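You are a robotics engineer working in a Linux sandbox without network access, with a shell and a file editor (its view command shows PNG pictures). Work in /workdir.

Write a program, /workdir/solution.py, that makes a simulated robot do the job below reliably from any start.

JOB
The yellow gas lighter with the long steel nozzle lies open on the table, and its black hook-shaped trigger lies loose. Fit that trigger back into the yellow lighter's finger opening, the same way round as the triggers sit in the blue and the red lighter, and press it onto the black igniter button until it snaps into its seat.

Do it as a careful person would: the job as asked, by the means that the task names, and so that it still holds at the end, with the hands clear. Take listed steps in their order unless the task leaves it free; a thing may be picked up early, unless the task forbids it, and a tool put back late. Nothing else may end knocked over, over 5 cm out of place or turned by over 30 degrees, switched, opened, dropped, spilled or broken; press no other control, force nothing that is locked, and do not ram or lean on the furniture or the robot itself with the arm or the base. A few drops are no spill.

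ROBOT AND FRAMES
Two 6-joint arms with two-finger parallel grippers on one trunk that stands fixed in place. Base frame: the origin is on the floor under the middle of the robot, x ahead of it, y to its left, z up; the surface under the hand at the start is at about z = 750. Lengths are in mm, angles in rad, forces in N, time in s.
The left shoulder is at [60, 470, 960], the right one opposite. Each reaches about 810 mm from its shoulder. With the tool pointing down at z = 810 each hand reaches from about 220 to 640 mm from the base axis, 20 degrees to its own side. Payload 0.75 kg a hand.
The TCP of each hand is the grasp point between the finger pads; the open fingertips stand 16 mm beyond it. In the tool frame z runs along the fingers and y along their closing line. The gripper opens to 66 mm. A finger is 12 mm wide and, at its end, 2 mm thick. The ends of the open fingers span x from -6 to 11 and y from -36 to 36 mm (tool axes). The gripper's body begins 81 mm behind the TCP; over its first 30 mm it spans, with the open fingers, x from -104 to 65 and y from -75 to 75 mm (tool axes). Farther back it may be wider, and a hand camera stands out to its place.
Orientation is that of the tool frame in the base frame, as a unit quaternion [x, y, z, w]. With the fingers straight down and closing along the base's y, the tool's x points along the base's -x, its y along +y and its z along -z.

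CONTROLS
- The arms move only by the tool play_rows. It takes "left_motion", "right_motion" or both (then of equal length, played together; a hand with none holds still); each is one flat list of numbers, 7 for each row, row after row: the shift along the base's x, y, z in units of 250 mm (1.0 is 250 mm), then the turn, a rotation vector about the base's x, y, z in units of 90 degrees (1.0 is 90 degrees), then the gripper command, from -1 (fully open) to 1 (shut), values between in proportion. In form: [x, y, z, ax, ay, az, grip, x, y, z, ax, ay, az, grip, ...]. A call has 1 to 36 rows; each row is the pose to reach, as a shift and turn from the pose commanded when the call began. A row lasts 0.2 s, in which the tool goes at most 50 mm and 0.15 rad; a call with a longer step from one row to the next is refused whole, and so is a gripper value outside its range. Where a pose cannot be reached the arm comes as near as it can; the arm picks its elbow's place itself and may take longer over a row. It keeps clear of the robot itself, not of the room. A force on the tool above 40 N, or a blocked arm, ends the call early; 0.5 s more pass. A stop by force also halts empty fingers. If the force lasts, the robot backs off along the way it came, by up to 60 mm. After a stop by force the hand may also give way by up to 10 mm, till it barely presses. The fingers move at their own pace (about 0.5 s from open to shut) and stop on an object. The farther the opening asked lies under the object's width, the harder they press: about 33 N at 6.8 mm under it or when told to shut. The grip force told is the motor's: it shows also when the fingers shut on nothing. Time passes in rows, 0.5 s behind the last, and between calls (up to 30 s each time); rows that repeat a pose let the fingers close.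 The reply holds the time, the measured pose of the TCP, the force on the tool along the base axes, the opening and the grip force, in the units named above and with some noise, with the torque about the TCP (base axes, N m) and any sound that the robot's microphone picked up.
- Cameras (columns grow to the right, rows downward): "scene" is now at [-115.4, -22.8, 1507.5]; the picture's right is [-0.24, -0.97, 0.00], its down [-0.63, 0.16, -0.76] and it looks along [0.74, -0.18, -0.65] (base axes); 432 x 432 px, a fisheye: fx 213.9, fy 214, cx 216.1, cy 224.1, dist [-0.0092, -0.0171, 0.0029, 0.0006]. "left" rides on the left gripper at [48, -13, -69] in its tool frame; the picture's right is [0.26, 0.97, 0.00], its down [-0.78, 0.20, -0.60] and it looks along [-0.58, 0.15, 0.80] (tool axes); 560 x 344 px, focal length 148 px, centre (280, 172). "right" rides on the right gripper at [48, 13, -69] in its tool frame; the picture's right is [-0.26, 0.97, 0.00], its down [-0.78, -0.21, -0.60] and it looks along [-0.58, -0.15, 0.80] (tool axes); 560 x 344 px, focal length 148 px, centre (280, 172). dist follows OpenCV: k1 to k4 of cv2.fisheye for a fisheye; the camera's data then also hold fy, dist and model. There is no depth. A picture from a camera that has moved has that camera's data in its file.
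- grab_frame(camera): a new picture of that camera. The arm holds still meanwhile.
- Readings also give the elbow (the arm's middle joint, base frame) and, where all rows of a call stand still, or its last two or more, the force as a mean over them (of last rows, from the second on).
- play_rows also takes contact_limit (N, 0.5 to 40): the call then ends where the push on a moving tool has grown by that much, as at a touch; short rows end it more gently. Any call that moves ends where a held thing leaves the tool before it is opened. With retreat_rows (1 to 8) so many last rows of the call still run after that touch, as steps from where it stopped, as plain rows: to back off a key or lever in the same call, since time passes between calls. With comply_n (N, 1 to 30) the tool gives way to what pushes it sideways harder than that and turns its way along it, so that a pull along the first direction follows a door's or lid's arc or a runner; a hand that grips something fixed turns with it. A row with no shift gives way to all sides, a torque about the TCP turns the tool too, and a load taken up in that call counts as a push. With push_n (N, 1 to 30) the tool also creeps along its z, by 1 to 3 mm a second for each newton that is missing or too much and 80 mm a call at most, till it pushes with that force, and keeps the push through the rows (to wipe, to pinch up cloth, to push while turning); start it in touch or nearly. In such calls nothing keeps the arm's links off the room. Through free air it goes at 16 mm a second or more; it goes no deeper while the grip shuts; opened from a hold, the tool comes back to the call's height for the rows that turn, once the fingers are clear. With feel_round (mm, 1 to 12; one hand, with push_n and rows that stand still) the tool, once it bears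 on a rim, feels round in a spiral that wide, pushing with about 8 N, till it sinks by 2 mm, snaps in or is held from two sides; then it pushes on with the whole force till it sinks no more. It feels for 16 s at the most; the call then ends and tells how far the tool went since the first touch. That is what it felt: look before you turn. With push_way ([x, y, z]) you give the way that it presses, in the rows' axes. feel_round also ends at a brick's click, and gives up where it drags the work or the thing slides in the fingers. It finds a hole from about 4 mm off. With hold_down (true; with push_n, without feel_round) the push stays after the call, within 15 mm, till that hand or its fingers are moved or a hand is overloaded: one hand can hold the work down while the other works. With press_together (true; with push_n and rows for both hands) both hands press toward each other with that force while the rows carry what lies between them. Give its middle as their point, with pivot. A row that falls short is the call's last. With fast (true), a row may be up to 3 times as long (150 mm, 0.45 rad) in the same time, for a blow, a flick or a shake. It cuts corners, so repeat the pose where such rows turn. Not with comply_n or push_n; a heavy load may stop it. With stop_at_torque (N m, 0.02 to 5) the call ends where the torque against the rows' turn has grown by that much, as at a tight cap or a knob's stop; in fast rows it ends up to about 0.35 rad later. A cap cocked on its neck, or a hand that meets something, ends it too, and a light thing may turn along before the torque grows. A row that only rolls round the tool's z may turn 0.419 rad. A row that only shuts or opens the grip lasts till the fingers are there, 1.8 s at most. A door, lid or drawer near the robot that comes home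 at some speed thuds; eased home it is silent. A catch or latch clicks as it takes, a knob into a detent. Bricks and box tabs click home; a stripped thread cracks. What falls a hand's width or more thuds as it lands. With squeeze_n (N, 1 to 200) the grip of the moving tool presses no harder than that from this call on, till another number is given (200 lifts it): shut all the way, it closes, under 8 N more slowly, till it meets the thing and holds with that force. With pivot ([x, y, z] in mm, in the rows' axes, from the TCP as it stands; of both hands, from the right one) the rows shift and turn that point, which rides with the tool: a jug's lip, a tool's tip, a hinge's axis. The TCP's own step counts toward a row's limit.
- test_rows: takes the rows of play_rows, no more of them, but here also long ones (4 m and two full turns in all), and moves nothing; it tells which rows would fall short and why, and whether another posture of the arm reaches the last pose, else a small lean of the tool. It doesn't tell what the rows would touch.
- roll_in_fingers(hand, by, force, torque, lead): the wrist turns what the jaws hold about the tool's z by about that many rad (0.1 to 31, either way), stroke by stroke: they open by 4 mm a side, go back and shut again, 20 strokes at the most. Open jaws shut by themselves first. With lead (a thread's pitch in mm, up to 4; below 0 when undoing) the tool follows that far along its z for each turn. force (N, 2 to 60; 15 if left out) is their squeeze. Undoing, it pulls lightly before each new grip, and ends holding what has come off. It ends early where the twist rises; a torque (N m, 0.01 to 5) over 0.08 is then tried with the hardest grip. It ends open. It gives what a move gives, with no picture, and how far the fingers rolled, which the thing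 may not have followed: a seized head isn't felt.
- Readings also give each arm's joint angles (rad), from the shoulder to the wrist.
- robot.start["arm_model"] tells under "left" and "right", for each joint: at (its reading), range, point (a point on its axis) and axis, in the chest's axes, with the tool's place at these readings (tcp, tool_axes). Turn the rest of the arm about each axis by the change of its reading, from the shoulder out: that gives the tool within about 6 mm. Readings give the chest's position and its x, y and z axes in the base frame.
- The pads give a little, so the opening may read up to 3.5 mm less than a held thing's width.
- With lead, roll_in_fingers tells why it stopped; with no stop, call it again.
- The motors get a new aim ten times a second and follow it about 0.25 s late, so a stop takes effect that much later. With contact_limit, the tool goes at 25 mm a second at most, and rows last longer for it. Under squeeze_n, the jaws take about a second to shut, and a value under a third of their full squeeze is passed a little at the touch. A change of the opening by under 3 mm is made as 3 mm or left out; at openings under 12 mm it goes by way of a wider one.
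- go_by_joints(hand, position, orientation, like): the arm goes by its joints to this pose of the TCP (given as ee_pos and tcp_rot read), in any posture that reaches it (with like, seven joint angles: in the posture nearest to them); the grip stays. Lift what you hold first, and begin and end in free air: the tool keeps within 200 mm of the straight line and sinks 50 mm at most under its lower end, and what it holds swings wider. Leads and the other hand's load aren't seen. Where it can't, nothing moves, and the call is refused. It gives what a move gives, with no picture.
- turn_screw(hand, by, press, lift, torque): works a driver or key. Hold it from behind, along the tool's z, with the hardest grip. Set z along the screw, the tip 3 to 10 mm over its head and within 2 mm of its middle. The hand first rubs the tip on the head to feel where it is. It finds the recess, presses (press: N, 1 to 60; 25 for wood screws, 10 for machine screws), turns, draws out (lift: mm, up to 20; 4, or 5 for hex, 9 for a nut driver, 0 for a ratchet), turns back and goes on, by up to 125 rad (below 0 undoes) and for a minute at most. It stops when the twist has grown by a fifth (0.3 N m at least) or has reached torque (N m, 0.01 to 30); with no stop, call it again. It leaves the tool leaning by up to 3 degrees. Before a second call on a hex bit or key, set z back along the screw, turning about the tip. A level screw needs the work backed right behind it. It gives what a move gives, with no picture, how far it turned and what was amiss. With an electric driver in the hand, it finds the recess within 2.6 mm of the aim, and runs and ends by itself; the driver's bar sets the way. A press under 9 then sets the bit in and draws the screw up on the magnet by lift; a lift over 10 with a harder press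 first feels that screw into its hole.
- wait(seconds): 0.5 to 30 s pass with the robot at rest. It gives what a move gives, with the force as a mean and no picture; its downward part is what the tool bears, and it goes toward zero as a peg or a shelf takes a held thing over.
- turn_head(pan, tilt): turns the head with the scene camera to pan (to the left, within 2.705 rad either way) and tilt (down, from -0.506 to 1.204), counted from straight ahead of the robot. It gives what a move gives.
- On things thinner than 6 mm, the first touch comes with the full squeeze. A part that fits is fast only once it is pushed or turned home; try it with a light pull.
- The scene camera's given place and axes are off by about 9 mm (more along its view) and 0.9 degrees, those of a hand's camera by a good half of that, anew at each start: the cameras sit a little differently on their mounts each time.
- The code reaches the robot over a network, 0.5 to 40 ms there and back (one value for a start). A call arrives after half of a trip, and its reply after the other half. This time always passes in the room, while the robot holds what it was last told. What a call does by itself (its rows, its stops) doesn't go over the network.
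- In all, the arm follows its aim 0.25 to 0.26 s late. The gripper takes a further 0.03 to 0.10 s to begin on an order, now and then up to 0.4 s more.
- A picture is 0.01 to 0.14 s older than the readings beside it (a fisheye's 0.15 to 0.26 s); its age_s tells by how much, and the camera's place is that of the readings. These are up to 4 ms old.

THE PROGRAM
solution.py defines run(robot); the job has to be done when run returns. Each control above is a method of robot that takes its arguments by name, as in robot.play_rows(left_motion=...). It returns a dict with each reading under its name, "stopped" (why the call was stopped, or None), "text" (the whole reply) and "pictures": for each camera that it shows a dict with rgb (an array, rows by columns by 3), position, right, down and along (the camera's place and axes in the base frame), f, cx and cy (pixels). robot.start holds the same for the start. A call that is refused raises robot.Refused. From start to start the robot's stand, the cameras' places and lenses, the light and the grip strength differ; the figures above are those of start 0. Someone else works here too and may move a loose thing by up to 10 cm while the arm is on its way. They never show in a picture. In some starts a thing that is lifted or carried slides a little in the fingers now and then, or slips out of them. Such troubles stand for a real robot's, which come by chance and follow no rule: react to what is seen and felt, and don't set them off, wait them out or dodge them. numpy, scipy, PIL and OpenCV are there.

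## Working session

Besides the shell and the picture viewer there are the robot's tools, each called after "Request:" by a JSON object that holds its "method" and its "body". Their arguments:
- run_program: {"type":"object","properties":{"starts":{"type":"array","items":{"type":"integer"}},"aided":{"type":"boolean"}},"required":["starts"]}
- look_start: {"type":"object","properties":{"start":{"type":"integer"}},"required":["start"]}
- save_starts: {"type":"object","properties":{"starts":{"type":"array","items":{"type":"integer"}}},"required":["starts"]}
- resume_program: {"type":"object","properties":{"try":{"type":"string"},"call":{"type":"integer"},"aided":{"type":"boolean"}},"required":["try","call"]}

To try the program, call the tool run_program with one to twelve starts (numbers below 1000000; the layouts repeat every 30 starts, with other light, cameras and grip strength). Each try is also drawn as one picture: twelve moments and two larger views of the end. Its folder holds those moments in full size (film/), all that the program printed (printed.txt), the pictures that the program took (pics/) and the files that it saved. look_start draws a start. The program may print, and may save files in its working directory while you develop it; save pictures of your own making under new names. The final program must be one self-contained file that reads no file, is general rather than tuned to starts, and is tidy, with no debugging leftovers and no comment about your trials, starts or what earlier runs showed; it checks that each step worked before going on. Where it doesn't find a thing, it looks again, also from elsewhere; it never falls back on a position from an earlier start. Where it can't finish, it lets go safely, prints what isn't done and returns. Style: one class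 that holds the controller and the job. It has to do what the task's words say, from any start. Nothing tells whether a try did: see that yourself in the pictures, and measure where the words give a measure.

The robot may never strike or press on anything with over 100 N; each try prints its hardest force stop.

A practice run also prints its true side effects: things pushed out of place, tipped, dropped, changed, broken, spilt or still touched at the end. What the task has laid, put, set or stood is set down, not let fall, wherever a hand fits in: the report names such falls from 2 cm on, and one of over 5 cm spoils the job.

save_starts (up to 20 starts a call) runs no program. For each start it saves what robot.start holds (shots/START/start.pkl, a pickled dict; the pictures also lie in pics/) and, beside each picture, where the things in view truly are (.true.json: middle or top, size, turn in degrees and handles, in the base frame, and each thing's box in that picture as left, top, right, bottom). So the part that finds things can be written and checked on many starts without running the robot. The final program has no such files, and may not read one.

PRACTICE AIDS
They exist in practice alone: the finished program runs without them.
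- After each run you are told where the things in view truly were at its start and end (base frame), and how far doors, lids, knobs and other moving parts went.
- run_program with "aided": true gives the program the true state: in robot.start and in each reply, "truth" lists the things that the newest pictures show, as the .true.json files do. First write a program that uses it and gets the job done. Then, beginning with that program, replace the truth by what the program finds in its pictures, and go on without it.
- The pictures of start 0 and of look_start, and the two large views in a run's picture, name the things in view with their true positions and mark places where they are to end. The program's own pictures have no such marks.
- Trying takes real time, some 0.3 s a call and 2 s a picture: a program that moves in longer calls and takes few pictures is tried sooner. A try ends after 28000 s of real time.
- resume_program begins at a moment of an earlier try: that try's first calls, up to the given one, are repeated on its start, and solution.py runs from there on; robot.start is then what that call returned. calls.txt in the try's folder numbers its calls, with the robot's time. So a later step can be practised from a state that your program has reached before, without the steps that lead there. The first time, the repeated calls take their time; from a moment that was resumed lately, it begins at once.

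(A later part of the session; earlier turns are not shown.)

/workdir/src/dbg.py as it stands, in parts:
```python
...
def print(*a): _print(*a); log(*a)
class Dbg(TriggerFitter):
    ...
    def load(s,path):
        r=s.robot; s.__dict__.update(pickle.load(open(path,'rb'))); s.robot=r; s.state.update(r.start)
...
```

```bash
cd /workdir/src; cat job.py; cat dbg.py; cat r1.py
```

```text
    def calibrate(self, hand):
        """Find how the hand's camera sits on its mount, from the open fingers in its picture."""
        for place in [None] + LOOKOUTS[hand]:
            self.visit(hand, place)
            mount, share = find_mount(self.picture(hand), hand, self.width(hand))
            if share > 0.75:
                self.mount[hand] = mount
                return
        raise Setback(f"the {hand} camera doesn't show its fingers")

    def visit(self, hand, place):
        if place is not None:
            self.travel(hand, frame(place, DOWN[:3, :3]))

    def search(self, find, name):
        """Look for a thing from where the hands are, then from above each part of the table."""
        for places in [(None, None)] + list(zip(*LOOKOUTS.values())):
            for hand, place in zip(HANDS, places):
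                self.visit(hand, place)
                found = find(*self.look(hand))
                if found is not None:
                    return found
        raise Setback(f"the {name} is nowhere to be seen")

    @staticmethod
    def follow(view, guess, fit_near, find, name):
        """A thing's pose in a new view: near its last one, else anywhere."""
        found = best([fit_near(*view, guess)])
        found = find(*view) if found is None else found
        if found is None:
            raise Setback(f"the {name} is no longer where it was")
        return found

    def seat(self):
        return self.lighter @ SEAT

    def see_lighter(self, view):
        """Update the lighter's pose and tell how far its seat has moved."""
        before, self.lighter = self.seat(), self.follow(view, self.lighter, fit_lighter, find_lighter, "lighter")
        return size(gap(before, self.seat())[:3])

    def see_trigger(self, view):
        """Update the loose trigger's pose and tell how far it has moved."""
        before, self.trigger = self.trigger, self.follow(view, self.trigger, fit_trigger, find_trigger, "trigger")
        return size(gap(before, self.trigger)[:3])

    def see_held(self, hand):
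        """Update the trigger's place in the fingers. Returns the view, with the trigger hidden in it."""
        image, hidden, eye = self.look(hand)
        found = fit_trigger(image, hidden, eye, self.pose(hand) @ self.held, (1.5, 1.5, 0.2, 4, 1, 4), 0.4, shift(-6.3, 8, 1))
        if found is None or not 8.5 < self.width(hand) < 14.5:
            raise Setback("the trigger isn't held as it should be")
        self.held = inv(self.pose(hand)) @ found[0]
        return image, hidden | cv2.dilate(silhouette(TRIGGER, inv(eye) @ found[0]), np.ones((5, 5))), eye

    def see_seat(self, hand):
        """Shift and turn of the trigger from its seat, or None if it isn't near there."""
        view = self.look(hand)
        self.see_lighter(view)
        found = fit_trigger(*view, self.seat(), (3, 3, 1, 2, 6, 8), 0.45)
        return None if found is None else coords(inv(self.seat()) @ found[0])

    # The job

    def choose(self, stance, best_side, places):
        """The hand, and its stance to the trigger, that reaches these places of the trigger with most ease."""
        _, hand, side, lean = min(
            (sum(self.strain(hand, place @ stance(side, lean)) for place in places) + abs(lean) / 2 + 6 * (side != best_side),
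             hand, side, lean) for hand in HANDS for side in (1, -1) for lean in range(-30, 31, 5))
        return hand, stance(side, lean)

    def hover(self, hand, stance):
        """Bring a hand over the seat and see the lighter from close by."""
        self.travel(hand, self.seat() @ shift(z=55) @ stance)
        if self.see_lighter(self.look(hand)) > 40:
            raise Setback("the lighter has moved")

    def pick(self, hand, stance):
        """Straddle the trigger, feel for the table, grip and lift."""
        self.travel(hand, self.trigger @ shift(z=60) @ stance)
        self.grip(hand, 30)
        for height in (35, 18, 8):
            if self.see_trigger(self.look(hand)) > (40 if height > 30 else 10):
                raise Setback("the trigger has moved")
            self.move(hand, self.trigger @ shift(z=height) @ stance, 8)
        self.see_trigger(self.look(hand))
        self.settle(hand, self.trigger @ shift(z=5) @ stance, 1.5, 3)
        up = self.trigger[:3, 2]
        self.touch(hand, -up, 20)
        view = self.look(hand)
        self.see_trigger(view)
        tips = apply(self.pose(hand), [(x, y * self.width(hand) / 2, 0) for x in (-5, 5) for y in (-1, 1)])
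        error = ((tips - self.trigger[:3, 3]) @ up).min() + TRIGGER_REST
        if abs(error) > 6:
            raise Setback("the fingers didn't reach the table beside the trigger")
        ray = self.trigger[:3, 3] - view[2][:3, 3]
        self.trigger = shift(*ray * error / (ray @ up)) @ self.trigger
        self.move(hand, self.trigger @ stance, 4)
        self.settle(hand, self.trigger @ stance, 1, 0.8)
        self.source, self.held = self.pose(hand), inv(self.pose(hand)) @ self.trigger
        self.grip(hand, 0)
        self.see_held(hand)
        self.move(hand, shift(*24 * up) @ self.pose(hand), 6)
        self.see_held(hand)

    def release(self, hand):
        self.grip(hand, 21)
        self.held = None
        self.rise(hand, 35)

    def insert(self, hand):
        """Carry the trigger over the opening, lower it onto its seat and let go."""
        def goal(height):
            return self.seat() @ shift(z=height) @ inv(self.held)

        self.move(hand, goal(22), 10)
        for height, across, upright in ((18, 2, 3), (10, 1, 2), (7, 0.6, 1.5), (3.5, 0.8, 1)):
            self.see_lighter(self.see_held(hand))
            self.settle(hand, goal(height), across, upright)
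        self.see_lighter(self.see_held(hand))
        self.release(hand)
        self.laid_in = True

    def press(self, hand, stance):
        """Press on the trigger with shut fingers, harder and harder, until it snaps in."""
        miss = self.see_seat(hand)
        if miss is None or size(miss[:2]) > 4 or abs(miss[5]) > 0.25:
            self.laid_in = False
            raise Setback("the trigger doesn't lie on its seat")
        self.grip(hand, 0)
        for height, across, upright in ((18, 2, 3), (10, 1, 2), (6, 0.8, 2)):
            self.settle(hand, self.seat() @ shift(z=height) @ stance, across, upright)
            self.see_lighter(self.look(hand))
        down, depth = -self.lighter[:3, 2], 0
        self.touch(hand, down, 12)
        while not self.snapped and depth < 60 and self.force(hand) @ -down < 34:
            self.bear(hand, down, 4)
            depth += 4
        self.bear(hand, down, -depth)
        self.rise(hand, 45)
        self.grip(hand, 40)
        if not self.snapped:
            raise Setback("the trigger didn't snap in")

    def attempt(self):
        for hand in set(HANDS) - set(self.mount):
            self.calibrate(hand)
        self.lighter = self.search(find_lighter, "yellow lighter")
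        if not self.laid_in:
            self.trigger = self.search(find_trigger, "trigger")
            hand, stance = self.choose(holding, -1, [self.trigger, self.seat()])
            self.hover(hand, stance)
            self.pick(hand, stance)
            self.insert(hand)
        hand, stance = self.choose(pressing, 1, [self.seat()])
        self.hover(hand, stance)
        if not self.snapped:
            self.press(hand, stance)
        miss = self.see_seat(hand)
        if miss is None or size(miss[:2]) > 3 or abs(miss[5]) > 0.2:
            self.snapped = False
            raise Setback("the trigger isn't seen in its seat")

    def withdraw(self):
        """Put back what a hand still holds, then lift and open both."""
        for hand in HANDS:
            if self.held is not None and self.opening[hand] == 0:
                if self.width(hand) > 3:
                    self.travel(hand, shift(z=20) @ self.source)
                    self.settle(hand, shift(z=1) @ self.source, 2, 1)
                self.release(hand)
            self.rise(hand, 70)
            if self.opening[hand] != OPEN:
                self.grip(hand, OPEN)

    def run(self):
        for _ in range(ATTEMPTS):
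            try:
                self.withdraw()
                self.attempt()
                trouble = None
                break
            except (Setback, self.robot.Refused) as error:
                trouble = error
                print(f"Setback: {error}")
        self.withdraw()
        for hand in HANDS:
            self.park(hand)
        print("The trigger has snapped into its seat." if trouble is None else f"The trigger isn't fitted: {trouble}")


import pickle, traceback
np.set_printoptions(precision=1, suppress=True, linewidth=170)
def deg(T): return np.r_[T[:3,3], np.degrees(rotvec(T[:3,:3]))]
_print=print
def log(*a):
    with open('log.txt','a') as f: _print(*a,file=f)
def print(*a): _print(*a); log(*a)
class Dbg(TriggerFitter):
    def __init__(s, robot):
        s.n=0; s.calls=0; s.log=[]; s.stance=np.eye(4); s.sum=[]; super().__init__(robot)
    def note(s, reply):
        s.calls+=1
        if reply.get('heard') or reply.get('stopped'): log('   call',s.calls,'HEARD',reply.get('heard'),'STOPPED',reply.get('stopped')); s.sum.append('%s@%d'%(reply.get('heard') or 'STOP',s.calls))
        return super().note(reply)
    def keep(s,tag):
        pickle.dump({k:v for k,v in s.__dict__.items() if k!='robot'},open(f'state_{tag}_{s.calls}.pkl','wb')); log('KEPT',tag,'after call',s.calls)
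    def load(s,path):
        r=s.robot; s.__dict__.update(pickle.load(open(path,'rb'))); s.robot=r; s.state.update(r.start)
    def look(s,hand):
        v=super().look(hand); s.n+=1
        pickle.dump(dict(rgb=v[0][...,:3].astype(np.uint8),hand=hand,pose=s.pose(hand),mount=s.mount[hand],width=s.width(hand),truth=s.state.get('truth'),call=s.calls,lighter=s.lighter,trigger=s.trigger,held=s.held),open(f'view_{s.n:03d}_{hand}.pkl','wb'))
        return v
    def true(s,name):
        c=[t for t in s.state.get('truth',[]) if t['name']==name and (t['centre'][0]<530 or t['centre'][1]>-200)]
        return c[0] if c else None
    def tru(s):
        t=s.true('lighter trigger'); b=s.true('yellow lighter igniter button'); l=s.true('gas lighter')
        if t and l:
            d=spin(z=-l['yaw'])[:3,:3]@(np.array(t['centre'])-l['centre'])
            return 'TRUE rel %s yaw %.0f tilt %s %s L %s %.0f'%(d.round(1),t['yaw']-l['yaw']+100.7,t['tilt'],t['foot_top_z'],l['centre'][:2],l['yaw'])
        return 'TRUE %s %s'%(t and (t['centre'],t['yaw'],t['tilt']),l and (l['centre'],l['yaw'])) if t or l else ''
    def search(s,find,name):
        r=super().search(find,name); log(s.calls,'v%d'%s.n,'found',name,deg(r),s.tru()); return r
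    def choose(s,f,side,places):
        h,st=super().choose(f,side,places); s.stance=st; z=st[:3,2]; lean=round(np.degrees(np.arctan2(z[1],-z[2]))); side=int(np.sign(st[1,0]))
        log(s.calls,'choose',h,'side',side,'lean',lean,[round(s.strain(h,p@st)) for p in places]); s.sum.append('%s%+d/%d'%(h[0],side,lean)); return h,st
    def see_lighter(s,view):
        r=super().see_lighter(view); log(s.calls,'v%d'%s.n,'lighter',deg(s.lighter),'moved %.1f'%r,s.tru()); return r
    def see_trigger(s,view):
        r=super().see_trigger(view); log(s.calls,'v%d'%s.n,'trigger',deg(s.trigger),'moved %.1f'%r,s.tru()); return r
    def see_held(s,h):
        r=super().see_held(h); log(s.calls,'v%d'%s.n,'held',deg(inv(s.held)@inv(s.stance)),'w',s.width(h),'seat',deg(inv(s.seat())@s.pose(h)@s.held)); return r
    def see_seat(s,h):
        r=super().see_seat(h); e=None if r is None else np.r_[r[:3],np.degrees(r[3:])]; log(s.calls,'v%d'%s.n,'seat',e); s.sum.append('seat%s'%(e if e is None else e[[0,1,4,5]])); return r
    def pick(s,h,stance):
        s.keep('pick'); return super().pick(h,stance)
    def insert(s,h):
        s.keep('insert'); return super().insert(h)
    def press(s,h,stance):
        s.keep('press'); return super().press(h,stance)
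    def withdraw(s):
        s.keep('withdraw'); return super().withdraw()
    def bear(s,h,way,d):
        if d<0: s.sum.append('press%d/%.0fN'%(-d,s.force(h)[2]))
        super().bear(h,way,d); R=s.lighter[:3,:3].T
        log(s.calls,'bear',d,'at',deg(inv(s.seat())@s.pose(h)@inv(s.stance))[:3],'F',R@s.force(h))
    def settle(s,h,goal,*a,**k):
        n=s.calls; r=super().settle(h,goal,*a,**k); e=gap(goal,s.pose(h)); log(s.calls,'  settle',s.calls-n,e[:3],np.degrees(e[3:])); return r
    def touch(s,h,*a):
        n=s.calls; p=s.pose(h); r=super().touch(h,*a); log(s.calls,'  touch',s.calls-n,gap(p,s.pose(h))[:3],s.pose(h)[:3,3],'F',s.force(h)); return r
    def play(s,hand,path):
        q=s.angles(hand); l=s.lead[hand].copy(); super().play(hand,path)
        s.log.append(dict(hand=hand,q0=q,path=np.array(path),q1=s.angles(hand),lead=l,lead1=s.lead[hand].copy(),F=s.force(hand),call=s.calls))
        pickle.dump(s.log,open('plays.pkl','wb'))

def run(robot):
    c=Dbg(robot)
    try: c.run()
    except Exception: print(traceback.format_exc())
    print(*c.sum)
```

```bash
cd /workdir; cat lg.py t15.py sv.py t14.py xr.sh; ls runs | tail -20
```

```text
import sys,re,glob
t=open(sorted(glob.glob(f'runs/{sys.argv[1]}'))[0]+'/log.txt').read()
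t=re.sub(r'(\d)\.0\b',r'\1',t); t=re.sub(r'(\d)\.(?=[ \]])',r'\1',t); t=re.sub(r' +',' ',t).replace('[ ','[').replace(' ]',']').replace('TRUE ','T ')
a,b=(int(sys.argv[2]),int(sys.argv[3])) if len(sys.argv)>3 else (0,9999); n=0
for l in t.split('\n'):
    m=re.match(r'(\d+) ',l)
    if m: n=int(m.group(1))
    if a<=n<=b and (len(sys.argv)<5 or re.search(sys.argv[4],l)): print(l)
import pickle,glob,sys,numpy as np
from solution import *
class R: pass
run=sorted(glob.glob(f'runs/{sys.argv[1]}*'))[0]; s=int(run.split('start')[1]); r=R(); r.start=pickle.load(open(f'shots/{s%30}/start.pkl','rb')); c=TriggerFitter(r)
np.set_printoptions(precision=1,suppress=True,linewidth=220)
for p in pickle.load(open(run+'/plays.pkl','rb')):
    if int(sys.argv[2])<=p['call']<=int(sys.argv[3]):
        h=p['hand']; f=lambda q:c.forward(h,q)[0][:3,3]
        print(p['call'],len(p['path']),'want',(p['path'][-1]-p['q0'])*1e3,'got',(p['q1']-p['q0'])*1e3,'lead',p['lead']*1e3,'dx',f(p['path'][-1])-f(p['q0']),'err',f(p['q1'])-f(p['path'][-1]))
import sys,pickle,cv2,numpy as np,glob
from zoom import tile
def show(paths,s=1.5,k=2,out='v/a.png',crop=None,gamma=.7):
    ims=[]
    for p in paths:
        v=pickle.load(open(p,'rb')); im=(255*(v['rgb'][:,:,::-1]/255)**gamma).astype(np.uint8)
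        if crop: im=im[crop[1]:crop[3],crop[0]:crop[2]]
        im=cv2.resize(im,None,fx=s,fy=s,interpolation=cv2.INTER_CUBIC); cv2.putText(im,p.split('/')[-1][:-4]+' c%d'%v['call'],(5,18),0,.6,(0,0,255),2); ims.append(im)
    tile(ims,k,out)
if __name__=='__main__':
    run=sorted(glob.glob(f'runs/{sys.argv[1]}*'))[0]; s=float(sys.argv[2]); k=int(sys.argv[3]); crop=None if sys.argv[4]=='-' else eval(sys.argv[4])
    show([glob.glob(f'{run}/view_{int(n):03d}*')[0] for n in sys.argv[5:]],s,k,crop=crop)
import pickle,glob,sys,cv2,numpy as np
import solution as S
from solution import *
from zoom import tile
def draw(im,items,crop,s):
    o=cv2.resize((255*(im[crop[1]:crop[3],crop[0]:crop[2],2::-1]/255)**.6).astype(np.uint8),None,fx=s,fy=s,interpolation=cv2.INTER_CUBIC)
    for model,P,hid in items:
        i,px,n=outline(model,P,hid)
        if len(i)==0: continue
        off,sl=find_edges(im,px,n,model['colour'][i],2); good=(sl>4)&(np.abs(off)<.7)
        for p,g in zip(px,good): cv2.circle(o,tuple(np.round(((p-crop[:2])+.5)*s-.5).astype(int)),2,(0,255,0) if g else (0,0,255),-1)
    return o
if __name__=='__main__':
    ims=[]
    for n in sys.argv[2:]:
        v=pickle.load(open(glob.glob(f'runs/{sys.argv[1]}*/view_{int(n):03d}*')[0],'rb')); im=channels(v['rgb']); hid=finger_mask(v['mount'],v['width'])
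        P,sh,c=fit(im,hid,TRIGGER,inv(v['mount'])@v['held'],(1.5,1.5,.2,4,1,4),(4,3,3,2,2,1.5,1.5),pivot=shift(-6.3,8,1)); print(n,round(sh,2),c,deg(inv(v['held'])@v['mount']@P),v['width'])
        ims.append(draw(im,[(TRIGGER,P,hid)],(220,95,340,175),6.5))
    tile(ims,2,'v/a.png')
#!/bin/bash
# xr.sh file start hand 'python lines'
cd /workdir; (echo "$4"; sed "s/START/$2/;s/HAND/$3/" src/$1) > src/x.py; ./mk.sh head.py arm.py job.py dbg.py x.py
031_start0
032_start0
033_start0
034_start0
035_start0
036_start0
037_start0
038_start0
039_start0
039_start1
040_start0
041_start0
042_start0
043_start0
044_start2
044_start3
044_start4
044_start5
044_start6
044_start7
```

```bash
cd /workdir; ls runs/044_start7; python3 lg.py 044_start7 0 200 | cut -c1-220
```

```text
calls.txt
film
film.png
log.txt
pics
plays.pkl
printed.txt
solution.py
state_insert_44.pkl
state_insert_90.pkl
state_pick_15.pkl
state_pick_191.pkl
state_pick_223.pkl
state_pick_293.pkl
state_pick_318.pkl
state_pick_65.pkl
state_press_125.pkl
state_withdraw_0.pkl
state_withdraw_126.pkl
state_withdraw_163.pkl
state_withdraw_195.pkl
state_withdraw_227.pkl
state_withdraw_266.pkl
state_withdraw_297.pkl
state_withdraw_322.pkl
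state_withdraw_51.pkl
view_001_left.pkl
view_002_right.pkl
view_003_left.pkl
view_004_left.pkl
view_005_right.pkl
view_006_right.pkl
view_007_right.pkl
view_008_right.pkl
view_009_right.pkl
view_010_right.pkl
view_011_right.pkl
view_012_right.pkl
view_013_right.pkl
view_014_right.pkl
view_015_right.pkl
view_016_left.pkl
view_017_left.pkl
view_018_right.pkl
view_019_right.pkl
view_020_right.pkl
view_021_right.pkl
view_022_right.pkl
view_023_right.pkl
view_024_right.pkl
view_025_right.pkl
view_026_right.pkl
view_027_right.pkl
view_028_right.pkl
view_029_right.pkl
view_030_right.pkl
view_031_left.pkl
view_032_left.pkl
view_033_left.pkl
view_034_left.pkl
view_035_right.pkl
view_036_left.pkl
view_037_right.pkl
view_038_left.pkl
view_039_right.pkl
view_040_left.pkl
view_041_right.pkl
view_042_left.pkl
view_043_right.pkl
view_044_left.pkl
view_045_left.pkl
view_046_right.pkl
view_047_left.pkl
view_048_right.pkl
view_049_left.pkl
view_050_right.pkl
view_051_left.pkl
view_052_left.pkl
view_053_left.pkl
view_054_left.pkl
view_055_right.pkl
view_056_left.pkl
view_057_right.pkl
view_058_left.pkl
view_059_right.pkl
view_060_left.pkl
view_061_left.pkl
view_062_left.pkl
view_063_left.pkl
view_064_right.pkl
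view_065_left.pkl
view_066_right.pkl
view_067_left.pkl
view_068_right.pkl
view_069_left.pkl
view_070_right.pkl
view_071_left.pkl
view_072_right.pkl
view_073_left.pkl
view_074_left.pkl
view_075_right.pkl
view_076_left.pkl
view_077_right.pkl
view_078_left.pkl
view_079_right.pkl
view_080_left.pkl
view_081_left.pkl
view_082_left.pkl
view_083_left.pkl
view_084_right.pkl
view_085_left.pkl
view_086_right.pkl
view_087_left.pkl
view_088_left.pkl
view_089_left.pkl
KEPT withdraw after call 0
8 v3 found yellow lighter [379.7 55.3 755.5 -1.6 0.2 -0.6] T rel [54 -92 -3] yaw 11 tilt 0 [750, 758] L [381, 55] 0
9 v4 found trigger [429.9 -35.5 759.1 0.1 -0.3 11.8] T rel [54 -92 -3] yaw 11 tilt 0 [750, 758] L [381, 55] 0
9 choose right side -1 lean 15 [0, 0]
15 v5 lighter [383.2 46.5 749.7 -1.3 2.4 0.6] moved 11.1 T rel [54 -92 -3] yaw 11 tilt 0 [750, 758] L [381, 55] 0
KEPT pick after call 15
19 v6 trigger [433.1 -42.4 754.9 -0.6 -1.2 12.1] moved 8.7 T rel [54 -92 -3] yaw 11 tilt 0 [750, 758] L [381, 55] 0
21 v7 trigger [434 -42 753.8 0 -0.1 11.9] moved 1.4 T rel [54 -92 -3] yaw 11 tilt 0 [750, 758] L [381, 55] 0
23 v8 trigger [435 -41.1 753.4 0.6 0.9 11.9] moved 1.3 T rel [54 -92 -3] yaw 11 tilt 0 [750, 758] L [381, 55] 0
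25 v9 trigger [435.2 -40.8 753.7 0.8 1.4 12.2] moved 0.4 T rel [54 -92 -3] yaw 11 tilt 0 [750, 758] L [381, 55] 0
30 settle 5 [-0.3 -0.8 -1.5] [-0.3 0.1 0.1]
34 touch 4 [-0.3 0.4 -6] [426.4 -32.3 752] F [-6 -7.5 8.7]
35 v10 trigger [435.6 -40.6 753.6 0.9 2 12.4] moved 0.5 T rel [54 -92 -3] yaw 11 tilt 0 [750, 758] L [381, 55] 0
40 settle 4 [-0 -0.7 -0.7] [-0.2 0 0.2]
42 v11 held [0.2 -0.4 -0.9 -0.2 1 0.9] w 11.9 seat [93.4 -79.8 -4.2 2.1 -1.2 17.6]
44 v12 held [0.2 -0.4 -1 -0.4 1.6 1.2] w 11.5 seat [91.9 -82.3 10.7 2 -1.1 17.3]
KEPT insert after call 44
46 v13 held [0.1 -0.3 -1.1 0 1.4 1.3] w 11.5 seat [2.8 -0.9 27.2 -0.6 -0.9 0.1]
46 v13 lighter [383.3 48.1 750.8 0.5 1.3 0.5] moved 1.4 T rel [-28 -1 30] yaw -7 tilt 1 [782, 791] L [381, 55] 0
48 settle 2 [-1.2 -0.2 -0.9] [-1 0.5 0.2]
49 v14 held [0.3 -0.2 -1.2 0.3 2.1 1.9] w 11.5 seat [-1.3 -0.4 17.3 -1.3 -0.3 -0.4]
49 v14 lighter [381.6 47.1 752.6 -0.2 -0.4 -0.3] moved 2.1 T rel [-33 0 21] yaw -7 tilt 0 [773, 782] L [381, 55] 0
50 settle 1 [-0.3 -0.6 -0.3] [-0.6 0.6 0]
51 v15 held [0.1 -0.3 -1 -0.6 2.5 1.9] w 11.5 seat [-0.1 -0.6 9.7 0.3 0.1 0]
Setback: the lighter is no longer where it was
KEPT withdraw after call 51
56 settle 2 [0.1 1.3 0.7] [0 -0.5 -0.1]
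61 v16 found yellow lighter [372.1 65.6 763.4 -2.1 0.8 -0.9] T rel [54 -93 -3] yaw 10 tilt 0 [750, 758] L [381, 55] 0
62 v17 found trigger [430.4 -39.7 754.7 -0.7 0.8 11] T rel [54 -93 -3] yaw 10 tilt 0 [750, 758] L [381, 55] 0
62 choose right side -1 lean 15 [0, 2]
65 v18 lighter [383.6 46.8 749.1 -0.8 2.9 0.7] moved 26.5 T rel [54 -93 -3] yaw 10 tilt 0 [750, 758] L [381, 55] 0
KEPT pick after call 65
69 v19 trigger [433.9 -43.2 754.7 -0.8 -0.1 11] moved 4.9 T rel [54 -93 -3] yaw 10 tilt 0 [750, 758] L [381, 55] 0
71 v20 trigger [434.9 -42.7 753.9 0.3 -0.1 10.5] moved 1.4 T rel [54 -93 -3] yaw 10 tilt 0 [750, 758] L [381, 55] 0
73 v21 trigger [435.4 -42.3 753.5 0.5 0.9 10.8] moved 0.8 T rel [54 -93 -3] yaw 10 tilt 0 [750, 758] L [381, 55] 0
75 v22 trigger [435.9 -41.5 753.4 0.7 1.5 11] moved 0.9 T rel [54 -93 -3] yaw 10 tilt 0 [750, 758] L [381, 55] 0
77 settle 2 [0.9 0.4 2.2] [0.5 -1 -0.4]
82 touch 5 [-0.1 -0.6 -9.5] [428.8 -32.6 751.9] F [1.3 -2.7 20.3]
83 v23 trigger [436.6 -41.6 753.4 0.5 1.9 11.1] moved 0.8 T rel [54 -93 -3] yaw 10 tilt 0 [750, 758] L [381, 55] 0
86 settle 2 [0.3 0.7 0.4] [-0.3 0.3 -0.1]
88 v24 held [-0 -0.4 0 0 0.8 0.6] w 11.5 seat [94.3 -79.7 -3.3 1.3 -1.4 16.6]
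90 v25 held [0 -0.2 -0.3 -0 1.3 0.8] w 11.5 seat [92.1 -83.2 8.1 0.5 -0.9 16.5]
KEPT insert after call 90
92 v26 held [0.2 1.9 -0.2 -2.3 1.6 1.1] w 11.2 seat [3.3 -1.5 26.4 1.9 -1.5 -0]
92 v26 lighter [383.1 48.2 750.6 0.3 1.6 0.6] moved 1.6 T rel [-27 -2 29] yaw -7 tilt 2 [781, 790] L [381, 55] 0
93 settle 1 [-0 -0 -0] [-0.1 -0 -0.1]
94 v27 held [0.2 2 -0.3 -2.1 1.6 1.2] w 11.2 seat [-0.1 -0.1 18.1 -0.3 -0 -0.3]
94 v27 lighter [382.3 47.6 752.1 -1 0.6 0.2] moved 1.3 T rel [-32 0 21] yaw -7 tilt 2 [773, 783] L [381, 55] 0
99 settle 5 [0.5 -0.3 0.4] [-0.1 0.1 0.2]
100 v28 held [0.1 1.8 -0.2 -3.5 1.9 1.2] w 11.2 seat [0.7 -0.1 10.3 1.3 -0.2 0.2]
100 v28 lighter [382.5 47.5 751.8 -1.3 0.7 0.2] moved 0.4 T rel [-33 0 14] yaw -7 tilt 1 [767, 776] L [381, 55] 0
109 settle 9 [0.2 -0.5 -0.6] [1.7 -0.9 -0.1]
110 v29 held [0.1 2.6 0.7 -12 1.9 -4.6] w 11.2 seat [0.5 -1.1 4.9 10.3 -0.6 5.6]
110 v29 lighter [383.8 47.8 750.8 -0.4 1.1 0.3] moved 1.4 T rel [-33 -2 10] yaw -5 tilt 3 [762, 771] L [381, 55] 0
115 settle 5 [-0.1 0.2 -0.8] [1.3 -0.8 -0.3]
116 v30 held [-0.2 4.4 -0.7 5 1.4 -1.1] w 11.2 seat [-0.2 -1.3 5 -15.6 0.3 -3.7]
116 v30 lighter [386.1 49.4 751.4 -2.9 1.6 -1] moved 3.8 T rel [-35 -2.6 7] yaw -9 tilt 16 [757, 772] L [383, 57] -1
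118 choose left side 1 lean 0 [0]
125 v31 lighter [383.2 56.3 751.8 -2.3 1.3 -2.1] moved 7.9 T rel [-34 -2.6 6] yaw -5 tilt 9 [756, 771] L [383, 57] -1
KEPT press after call 125
126 v32 lighter [383.3 56.4 752.3 -2.1 1.2 -2.1] moved 0.4 T rel [-34 -2.6 6] yaw -5 tilt 9 [756, 771] L [383, 57] -1
126 v32 seat None
Setback: the trigger doesn't lie on its seat
KEPT withdraw after call 126
128 v33 found yellow lighter [383.6 56.4 751.9 -2.3 1.5 -2.1] T rel [-34 -2.6 6] yaw -5 tilt 9 [756, 771] L [383, 57] -1
Setback: the trigger is nowhere to be seen
KEPT withdraw after call 163
164 v44 found yellow lighter [373.4 68.3 764.6 -2.5 -0.3 -1.2] T rel [-34 -2.6 6] yaw -5 tilt 9 [756, 771] L [383, 57] -1
186 v50 found trigger [350.3 49.3 747.5 -3 2.1 -5.5] T rel [-34 -2.6 6] yaw -5 tilt 9 [756, 771] L [383, 57] -1
186 choose left side -1 lean 0 [0, 0]
191 v51 lighter [382.7 57 751.3 0.2 1.7 -1.9] moved 19.2 T rel [-34 -2.6 6] yaw -5 tilt 9 [756, 771] L [383, 57] -1
KEPT pick after call 191
Setback: the trigger is no longer where it was
KEPT withdraw after call 195
198 v53 found yellow lighter [382.9 56.5 754.1 -0.2 0.3 -2.1] T rel [-34 -2.6 6] yaw -5 tilt 9 [756, 771] L [383, 57] -1
```

```bash
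cd /workdir; python3 t15.py 044_start7 19 60 | cut -c1-230; echo; python3 t15.py 044_start7 93 118 | cut -c1-230
```

```text
20 4 want [ -3.2  33.   42.6 -15.2 -86.  -13. ] got [ -4.1  15.5  55.7 -10.3 -86.1 -17.2] lead [ -0.7 -16.6   1.2  -3.6  -1.8  -0.6] dx [  4.4  -5.1 -29.8] err [-1.1 -0.7  6. ]
22 3 want [ -8.8  57.9 -25.1  23.8 -16.6 -19. ] got [-10.   57.7 -13.6  23.1 -23.  -24.5] lead [-0.9 19.   1.2 -1.2 -1.7 -0.6] dx [  2.8   0.9 -23.8] err [-1.  -2.5 -3.2]
24 2 want [ -6.9  28.2 -27.3  26.4   4.2 -15.5] got [ -6.2  26.  -20.   23.5  -0.3  -8.6] lead [-0.6 19.  -4.   1.2 -0.5 -0.6] dx [ 2.2  3.3 -7. ] err [-0.7 -1.1 -0.9]
26 3 want [ -2.4   0.    9.7  14.9 -21.  -22.1] got [ -2.5   1.   -9.4   9.6 -15.6 -20.5] lead [-1.8 19.  -4.   1.2  5.4 -2. ] dx [ 0.8  1.4 -1.8] err [4.1 3.2 4.9]
27 2 want [-1.1 11.9 -8.6  2.4 27.8  2.5] got [-1.7 13.7  5.2  9.  14.3  0.1] lead [-1.8  6.6  4.   1.2 -1.8 -2. ] dx [-4.1 -3.2 -4.9] err [-1.7 -1.3 -4.5]
28 3 want [  0.4   0.  -17.6  -7.   18.    2.9] got [ -0.2   0.7 -14.8  -8.2  26.7   1.4] lead [ -1.2  17.2 -12.    0.4   1.8   4.4] dx [1.7 1.3 4.5] err [-1.9 -2.3 -1.5]
29 3 want [ 0.6  0.  -4.4  1.  -6.9  1.8] got [ -1.5  -0.3   3.7   3.7 -12.3  -2.3] lead [-1.2  6.9  1.2  1.2 -1.8 -0.6] dx [1.9 2.3 1.5] err [-0.4 -1.7 -2. ]
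30 3 want [ 2.1  0.  -7.5 -2.6  4.6  4. ] got [ 2.9  0.8 -4.6 -6.5  1.9  5.8] lead [-0.5  7.2  1.2  0.4 -0.5 -0.6] dx [0.4 1.7 2. ] err [-0.3 -0.7 -1.4]
31 1 want [-0.1  3.5  0.6  1.2 -3.9 -2.1] got [-0.7  2.4  2.9  3.1 -3.4 -5.5] lead [-1.8  6.3  1.2  1.2 -0.5 -2. ] dx [-0. -0. -2.] err [-0.4 -0.4  0. ]
32 1 want [ 0.6  4.7 -2.  -1.1 -4.3  2.3] got [-0.2  6.6  0.4 -0.4 -8.9  6.3] lead [-0.2 19.   1.8  0.4 -1.8 -0.6] dx [ 0.4  0.4 -2. ] err [ 0.2 -0.5 -1.6]
33 1 want [ 1.   4.6 -2.   0.5 -2.1 -6.1] got [  0.7   0.6   0.5   4.5  -1.7 -11.5] lead [ 2.7 17.1 -6.3 -2.  -0.5  0.6] dx [-0.3  0.5 -2. ] err [-0.3  0.3  1.7]
34 1 want [ 0.3  4.6 -2.5 -3.8 -0.9  5.1] got [-0.2  0.2 -0.3 -0.9 -0.4  9. ] lead [ 3.  23.  -8.9  0.4 -1.8 -0.6] dx [ 0.3 -0.3 -2. ] err [-0.1  0.3  2. ]
36 1 want [ -4.4   0.1 -11.3   8.8  18.  -11.2] got [ -6.6   0.8 -10.9   6.5  18.1 -15.7] lead [  1.2  27.4 -11.1  -3.6  -2.4   0.6] dx [0.6 0.  3.2] err [ 1.  -1.3 -0.6]
37 3 want [ 2.1  0.  -1.8  2.1  1.4  4.7] got [ 0.7  0.4 -8.7  1.2  7.4  3.2] lead [-0.5  7.  -4.   1.2  1.6 -0.6] dx [-1.   1.3  0.6] err [1.3 0.2 1.6]
38 3 want [ 1.3  0.   6.   0.8 -4.8  1.6] got [ 0.2  0.2  0.6  0.9 -2.1  7.4] lead [-0.5  6.5  4.   1.2 -1.8 -0.6] dx [-1.3 -0.2 -1.6] err [1.3 0.6 1.5]
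39 3 want [ 1.1  0.   5.  -0.2 -2.3 -5.7] got [  0.4  -0.2   4.6   2.1  -6.8 -12. ] lead [-0.7  6.3  4.   1.  -1.8 -2. ] dx [-1.3 -0.6 -1.5] err [1.  0.8 0.4]
40 3 want [ 0.7  0.   0.8 -2.3  4.1  6.3] got [ 0.4  0.1  2.9 -3.8  3.4  4.5] lead [-1.1  6.5  4.   0.4 -0.5 -0.6] dx [-1.  -0.8 -0.4] err [-0.1 -0.7 -0.7]
43 4 want [ -0.9 -41.   -7.4  -9.7  47.2  15.4] got [ -1.7 -23.4  -9.8  -7.6  47.1  10.8] lead [-1.5  6.4  1.9  1.2 -1.1 -0.6] dx [ 0.6 -0.3 24. ] err [-1.6 -1.7 -9.2]
45 13 want [ 242.1   76.4 -203.  -131.4   63.1  622.6] got [ 243.1   66.8 -201.8 -150.2   65.4  624.5] lead [ -1.  -19.   -1.6  -1.2   1.8   2. ] dx [-78.9  94.2  12.4] err [ 2.9 -1.   4.8]
47 3 want [  0.7 -23.   81.5  26.9 -97.2 -14.8] got [  4.7  -9.5  63.6  15.4 -79.4  -0.4] lead [ 0.9 19.  -4.  -0.4  0.5  0.6] dx [-3.5  1.7 -8.1] err [-1.  -0.4 -3.4]
48 3 want [ -4.4   0.  -11.5  10.   14.3 -12.1] got [-1.9 -0.8 -7.2  6.9 11.9 -9.8] lead [  0.5 -19.    4.    1.2  -1.8  -2. ] dx [1.  0.4 3.4] err [-1.2 -0.2 -0.9]
50 3 want [  8.4   0.   23.7 -20.5 -35.4  17.3] got [  7.5  -0.9  26.5 -17.2 -35.9  15.4] lead [-1.8 -6.8  1.2  1.2 -0.5 -2. ] dx [-0.9  0.1 -6.6] err [-0.3 -0.5 -0.3]
52 4 want [ -0.2 -59.2 -23.   -5.9  81.4  12.2] got [ -1.  -46.1 -38.4  -3.9  86.5   8.4] lead [-0.8 -5.9  1.2  0.4 -1.3 -0.6] dx [-0.  -0.1 39.4] err [ 0.8  1.3 -3. ]
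53 12 want [-250.4 -109.7  116.7  129.3   73.7 -603.9] got [-258.4 -109.5  106.   155.8   87.5 -611.6] lead [  0.1 -19.   -1.2  -1.2   0.5   2. ] dx [ 82.2 -93.5  28. ] err [0.1 1.3 4.2]
54 7 want [   8.    88.7   55.4   -7.2 -142.8  -31.9] got [   5.4   65.1   79.3    0.2 -151.9  -43.9] lead [ -0.5 -19.    4.    0.4   0.5  -0.6] dx [ -0.1  -1.3 -64.7] err [-0.7 -1.4  6.7]
55 5 want [  2.6  57.1 -20.2  -0.7 -26.6  -0.1] got [  3.   54.4 -12.4  -3.5 -27.4  -0.2] lead [ 1.8 19.   1.2 -1.2 -0.5 -0.6] dx [  0.7   1.4 -25.7] err [-1.3 -1.7 -0.9]
56 3 want [-0.2  0.  -2.2  3.4 -5.8 -0.8] got [ 3.3  0.5 -6.2 -3.6 -6.1  5.5] lead [ 1.4 19.  -4.  -0.4 -0.9 -0.5] dx [1.3 1.7 0.9] err [0.2 1.3 0.7]
58 3 want [ -0.3 -49.1  -9.1  -9.5  57.2  17.4] got [ -0.9 -27.5 -22.9  -9.3  62.5  17.7] lead [-1.8  7.1  4.   1.2 -1.5 -2. ] dx [-0.   0.  28.9] err [-0.2 -0.4 -8.2]
59 5 want [ -0.5 -63.7 -31.2 -12.4  93.2  25.9] got [ -0.9 -60.5 -41.3 -13.8  99.9  26.5] lead [ -0.1 -19.   -1.2  -1.2   0.5   1.8] dx [ 0.1  0.  43.2] err [1.1 0.6 1.1]

93 2 want [  8.6  24.4 -24.2  -0.7  13.8  12.1] got [  9.   27.  -29.8  -2.2  18.9  15.5] lead [ 0.5 19.  -1.2 -0.4  0.5  0.6] dx [-4.6  2.6 -7.4] err [ 0.1  0.1 -0. ]
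95 2 want [ 11.3  12.1   0.2 -29.5 -10.3  22.2] got [ 12.6  11.4   1.3 -26.2 -12.7  21.2] lead [ 1.5 16.3 -1.2 -0.4  0.5  0.6] dx [-1.3  0.1 -7.6] err [-1.   0.9  0.2]
96 3 want [-1.3  0.   0.3 -3.3  1.   0.9] got [ 0.6  0.3 13.7 -6.6 -3.8  2.7] lead [ 0.5 19.  -5.1 -1.2 -0.5  2. ] dx [ 1.  -1.  -0.2] err [-2.  -2.6 -4.3]
97 3 want [ -1.9   0.  -14.    3.3   5.5  -1.8] got [-1.1 -0.4 -5.   0.2 -3.2 -0.4] lead [-1.8  7.3  1.2  1.2 -0.5 -2. ] dx [2.  2.6 4.3] err [-0.3 -0.9 -2.4]
98 3 want [-0.8  0.  -8.2  3.1  7.9 -1.5] got [  0.5   0.9 -24.9   4.5  19.2   2. ] lead [-1.8  7.7  1.2  1.2 -0.5 -2. ] dx [0.3 0.9 2.4] err [0.3 2.7 4.5]
99 3 want [-1.3  0.  14.9 -1.5 -9.3 -3.4] got [-2.  -0.1 13.2 -1.8 -6.4 -5.6] lead [-1.8  6.7  4.   0.4 -1.8 -2. ] dx [-0.3 -2.7 -4.5] err [ 0.4 -0.3  0.5]
101 3 want [  3.4   0.   14.2  -8.1 -20.7   8.7] got [  3.9  -0.2  22.4  -4.4 -29.6  11.5] lead [-1.   6.8  4.   1.2 -1.8 -0.6] dx [-0.3  0.1 -3.9] err [-1.1 -0.1 -2.1]
102 3 want [-0.5  0.  -7.7 -3.7  8.3 -2.8] got [-2.1 -0.1 -5.8 -4.1  8.1 -5.2] lead [-1.8  7.   1.2  0.4 -0.5 -2. ] dx [1.1 0.1 2.1] err [ 0.6 -0.9 -0.6]
103 3 want [ 1.6  0.  -1.7  0.4  0.1  2.4] got [ 0.4 -0.1 -4.6 -3.4  3.  -0.4] lead [-0.5  7.1  2.1  1.2 -1.5 -0.6] dx [-0.6  0.9  0.6] err [ 1.4 -0.4  0.8]
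104 3 want [ 1.2  0.   3.1  3.8 -3.1  2.7] got [-1.8 -0.1  6.8  7.2 -3.   2.6] lead [-0.6  7.2  4.   1.2 -1.8 -0.6] dx [-1.4  0.4 -0.8] err [ 0.5 -1.5 -1.1]
105 3 want [ 3.   0.  -3.4 -3.4 -0.3  0.2] got [ 3.6  0.4 -1.1 -4.  -1.1 -0.8] lead [-0.5  7.3  1.2  0.4 -1.8 -1.8] dx [-0.5  1.5  1.1] err [-0.6 -0.4 -1. ]
106 3 want [-0.7  0.  -3.2  0.6  1.7  1. ] got [-1.2 -0.7  3.7  5.4 -3.5 -2.7] lead [-1.8  6.9  1.7  1.2 -1.1 -1. ] dx [0.6 0.4 1. ] err [-0.9 -0.5 -1.5]
107 3 want [ 0.6  0.  -5.4 -4.8  3.6  3.7] got [  1.8   0.2  -0.5 -13.    3.1   8.3] lead [-1.2  7.6  1.2  0.4 -0.5 -0.6] dx [0.9 0.5 1.5] err [-0.1 -1.7 -1.8]
108 3 want [-1.2  0.  -5.4  8.2  1.  -4.6] got [ -3.    0.4 -19.8  11.6  11.7  -7.3] lead [-1.8  7.4  1.2  1.2 -1.3 -2. ] dx [0.1 1.7 1.8] err [1.4 1.7 4. ]
109 3 want [ 1.8  0.  13.5 -3.4 -9.8  2.7] got [  0.4  -0.2  16.   -0.7 -11.6  -0.2] lead [-0.5  7.   4.   0.4 -1.8 -0.6] dx [-1.4 -1.7 -4. ] err [ 0.1 -0.5 -0.6]
111 11 want [  19.3  202.8 -405.   -73.   337.8  149. ] got [  17.2  189.3 -384.4  -70.1  324.5  144.8] lead [-0.5  7.2  1.5  0.4 -0.5 -0.6] dx [ 2.1  1.4 -4.1] err [ 0.8 -0.1  2. ]
112 3 want [ 2.2  0.   6.8 -2.9 -7.   4. ] got [ 3.8  2.1  6.7 -5.4 -7.2 11.9] lead [ 1.8 19.  -4.  -1.2  1.8  2. ] dx [-0.8  0.1 -2. ] err [-0.6 -0.1 -1.3]
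113 3 want [-1.6  0.  -4.2  2.6  3.4 -7.9] got [ -1.    0.7  -8.   -2.9  12.8 -10.1] lead [-1.8  5.5  4.   1.2 -1.6 -2. ] dx [0.6 0.1 1.3] err [ 0.1 -1.4  0.6]
114 3 want [-0.6  0.   2.4  5.4 -8.4  2.3] got [-0.8  0.1 -1.3  7.3 -7.4 -3.2] lead [-1.8  4.8  4.   1.2 -1.8 -0.6] dx [-0.1  1.4 -0.6] err [0.1 0.8 1. ]
115 3 want [ 0.2  0.   3.4 -1.9 -0.7  5.4] got [ 0.7 -0.3  7.1 -2.4 -6.8 11.6] lead [-1.6  4.7  4.   0.4 -1.8 -0.6] dx [-0.1 -0.8 -1. ] err [ 0.   0.5 -0.9]
118 3 want [  0.  -28.  -26.6  -0.2  55.3   0.5] got [ -0.9   5.  -74.4   3.8  81.2  -0.6] lead [-1.8  5.   1.2  1.2 -0.5 -2. ] dx [ 0.   0.  24.6] err [-0.2  0.3 -5.5]
```

```bash
cd /workdir; head -c 2500 runs/044_start7/calls.txt; echo; python3 - <<'E'
import pickle
s=pickle.load(open('shots/7/start.pkl','rb'))
print(s.keys()); print(s['text'][:1500]); print(s['arm_model']['right'])
E
```

```text
1 0.1 s grab_frame
2 0.1 s grab_frame
3 0.2 s grab_frame
4 0.5 s grab_frame
5 4.9 s play_rows
6 7.7 s play_rows
7 8.8 s play_rows
8 8.8 s grab_frame
9 9.1 s grab_frame
10 16.6 s play_rows
11 17.6 s play_rows
12 23.8 s play_rows
13 26.4 s play_rows
14 27.5 s play_rows
15 27.6 s grab_frame
16 31.4 s play_rows
17 32.3 s play_rows
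18 33.6 s play_rows
19 33.7 s grab_frame
20 35.9 s play_rows
21 35.9 s grab_frame
22 37.2 s play_rows
23 37.3 s grab_frame
24 38.4 s play_rows
25 38.5 s grab_frame
26 39.8 s play_rows
27 41.0 s play_rows
28 42.3 s play_rows
29 43.6 s play_rows
30 45.0 s play_rows
31 45.9 s play_rows
32 46.8 s play_rows
33 47.8 s play_rows
34 48.7 s play_rows
35 48.7 s grab_frame
36 49.9 s play_rows
37 51.2 s play_rows
38 52.5 s play_rows
39 53.9 s play_rows
40 55.2 s play_rows
41 56.5 s play_rows
42 56.5 s grab_frame
43 58.3 s play_rows
44 58.3 s grab_frame
45 61.9 s play_rows
46 61.9 s grab_frame
47 63.6 s play_rows
48 64.9 s play_rows
49 64.9 s grab_frame
50 66.3 s play_rows
51 66.3 s grab_frame
52 68.0 s play_rows
53 71.2 s play_rows
54 73.5 s play_rows
55 75.3 s play_rows
56 76.6 s play_rows
57 78.8 s play_rows
58 80.3 s play_rows
59 82.0 s play_rows
60 83.8 s play_rows
61 83.8 s grab_frame
62 84.1 s grab_frame
63 89.4 s play_rows
64 90.5 s play_rows
65 90.6 s grab_frame
66 95.1 s play_rows
67 96.4 s play_rows
68 97.8 s play_rows
69 97.8 s grab_frame
70 99.3 s play_rows
71 99.4 s grab_frame
72 100.7 s play_rows
73 100.8 s grab_frame
74 102.0 s play_rows
75 102.0 s grab_frame
76 103.4 s play_rows
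77 104.7 s play_rows
78 105.6 s play_rows
79 106.6 s play_rows
80 107.5 s play_rows
81 108.4 s play_rows
82 109.4 s play_rows
83 109.4 s grab_frame
84 110.6 s play_rows
85 111.9 s play_rows
86 113.3 s play_rows
87 114.7 s play_rows
88 114.7 s grab_frame
89 116.5 s play_rows
90 116.5 s grab_frame
91 120.1 s play_rows
92 120.1 s grab_frame
93 121.4 s play_rows
94 121.4 s grab_frame
95 122.7 s play_rows
96 124.0 s play_rows
97 125.3 s play_rows
98 126.8 s play_rows
99 128.2 s play_rows
100 128.2 s grab_frame
101 129.6 s play_rows
102 131.0 s play_rows
103 132.3 s play_rows
104 133.6 s play_rows
105 135.0 s play_rows
106 136.3 s play_rows
107 137.6 s play_rows
108 139.0 s play_rows
109 140.3 s play_rows
110 140.3 s grab_frame
111 143.3 s play_rows
112 144.7 s play_rows
113 146.0 s play_rows
114 147.3 s play_rows
115 148.7 s play_rows
116 148.7 s grab_frame
117 150.6 s play_rows
118 152.2 s play_rows
119 154.6 s play_rows
120 160.9 s play_rows
121 165.4 s play
dict_keys(['stopped', 'text', 'time_s', 'left_ee_pos', 'left_tcp_rot', 'left_ft_force', 'left_ft_torque', 'left_grip_width', 'left_grip_force', 'left_joint angles', 'left_elbow', 'right_ee_pos', 'right_tcp_rot', 'right_ft_force', 'right_ft_torque', 'right_grip_width', 'right_grip_force', 'right_joint angles', 'right_elbow', 'chest position', 'chest axes', 'head pan, tilt', 'pictures', 'arm_model'])
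time_s: 0.0
left_ee_pos: [378.5, 176.4, 991.1]
left_tcp_rot: [0.001, 1.0, 0.003, -0.004]
left_ft_force: [0.4, 0.0, 0.1]
left_ft_torque: [-0.03, -0.03, -0.04]
left_grip_width: 65.9
left_grip_force: 0.0
left_joint angles: [0.744, 0.274, 0.0, 1.438, 0.003, 1.442, 0.74]
left_elbow: [161.9, 376.1, 1233.1]
right_ee_pos: [383.7, -165.7, 945.7]
right_tcp_rot: [0.0, 1.0, -0.004, -0.004]
right_ft_force: [-0.3, -0.5, 0.4]
right_ft_torque: [0.07, -0.04, 0.02]
right_grip_width: 65.9
right_grip_force: 0.1
right_joint angles: [0.754, 0.342, 0.0, 1.489, 0.0, 1.323, 0.754]
right_elbow: [173.8, -363.0, 1223.1]
chest position: [-0.1, 0.1, 959.8]
chest axes: [[1.0, -0.0002, 0.0], [0.0002, 1.0, 0.0], [0.0, 0.0, 1.0]]
head pan, tilt: [-0.372, 1.066]
{'at': [0.75468, 0.34191, 0.0, 1.48877, 0.00035, 1.32261, 0.75433], 'range': [[-3.05433, 3.05433], [-1.81514, 1.22173], [0.0, 0.0], [0.03491, 3.10669], [-3.05433, 3.05433], [-1.8326, 2.19911], [-3.05433, 3.05433]], 'point': [[60.0, -470.0, -48.0], [60.0, -470.0, 0.0], [60.0, -470.0, 0.0], [174.2, -362.7, 262.7], [315.0, -230.3, 211.2], [385.4, -164.1, 185.5], [384.5, -164.9, 80.8]], 'axis': [[0.0, 0.0, 1.0], [-0.685, 0.7285, 0.0], [0.0, 0.0, 0.0], [-0.685, 0.7285, 0.0], [0.7041, 0.662, -0.2571], [-0.6849, 0.7286, 0.0004], [-0.0089, -0.0079, -0.9999]], 'slides': [False, False, False, False, False, False, False], 'tcp': [383.7, -165.6, -14.2], 'tool_axes': [[-1.0, 0.0006, 0.0081], [0.0005, 1.0, -0.0079], [-0.0081, -0.0079, -0.9999]]}
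```

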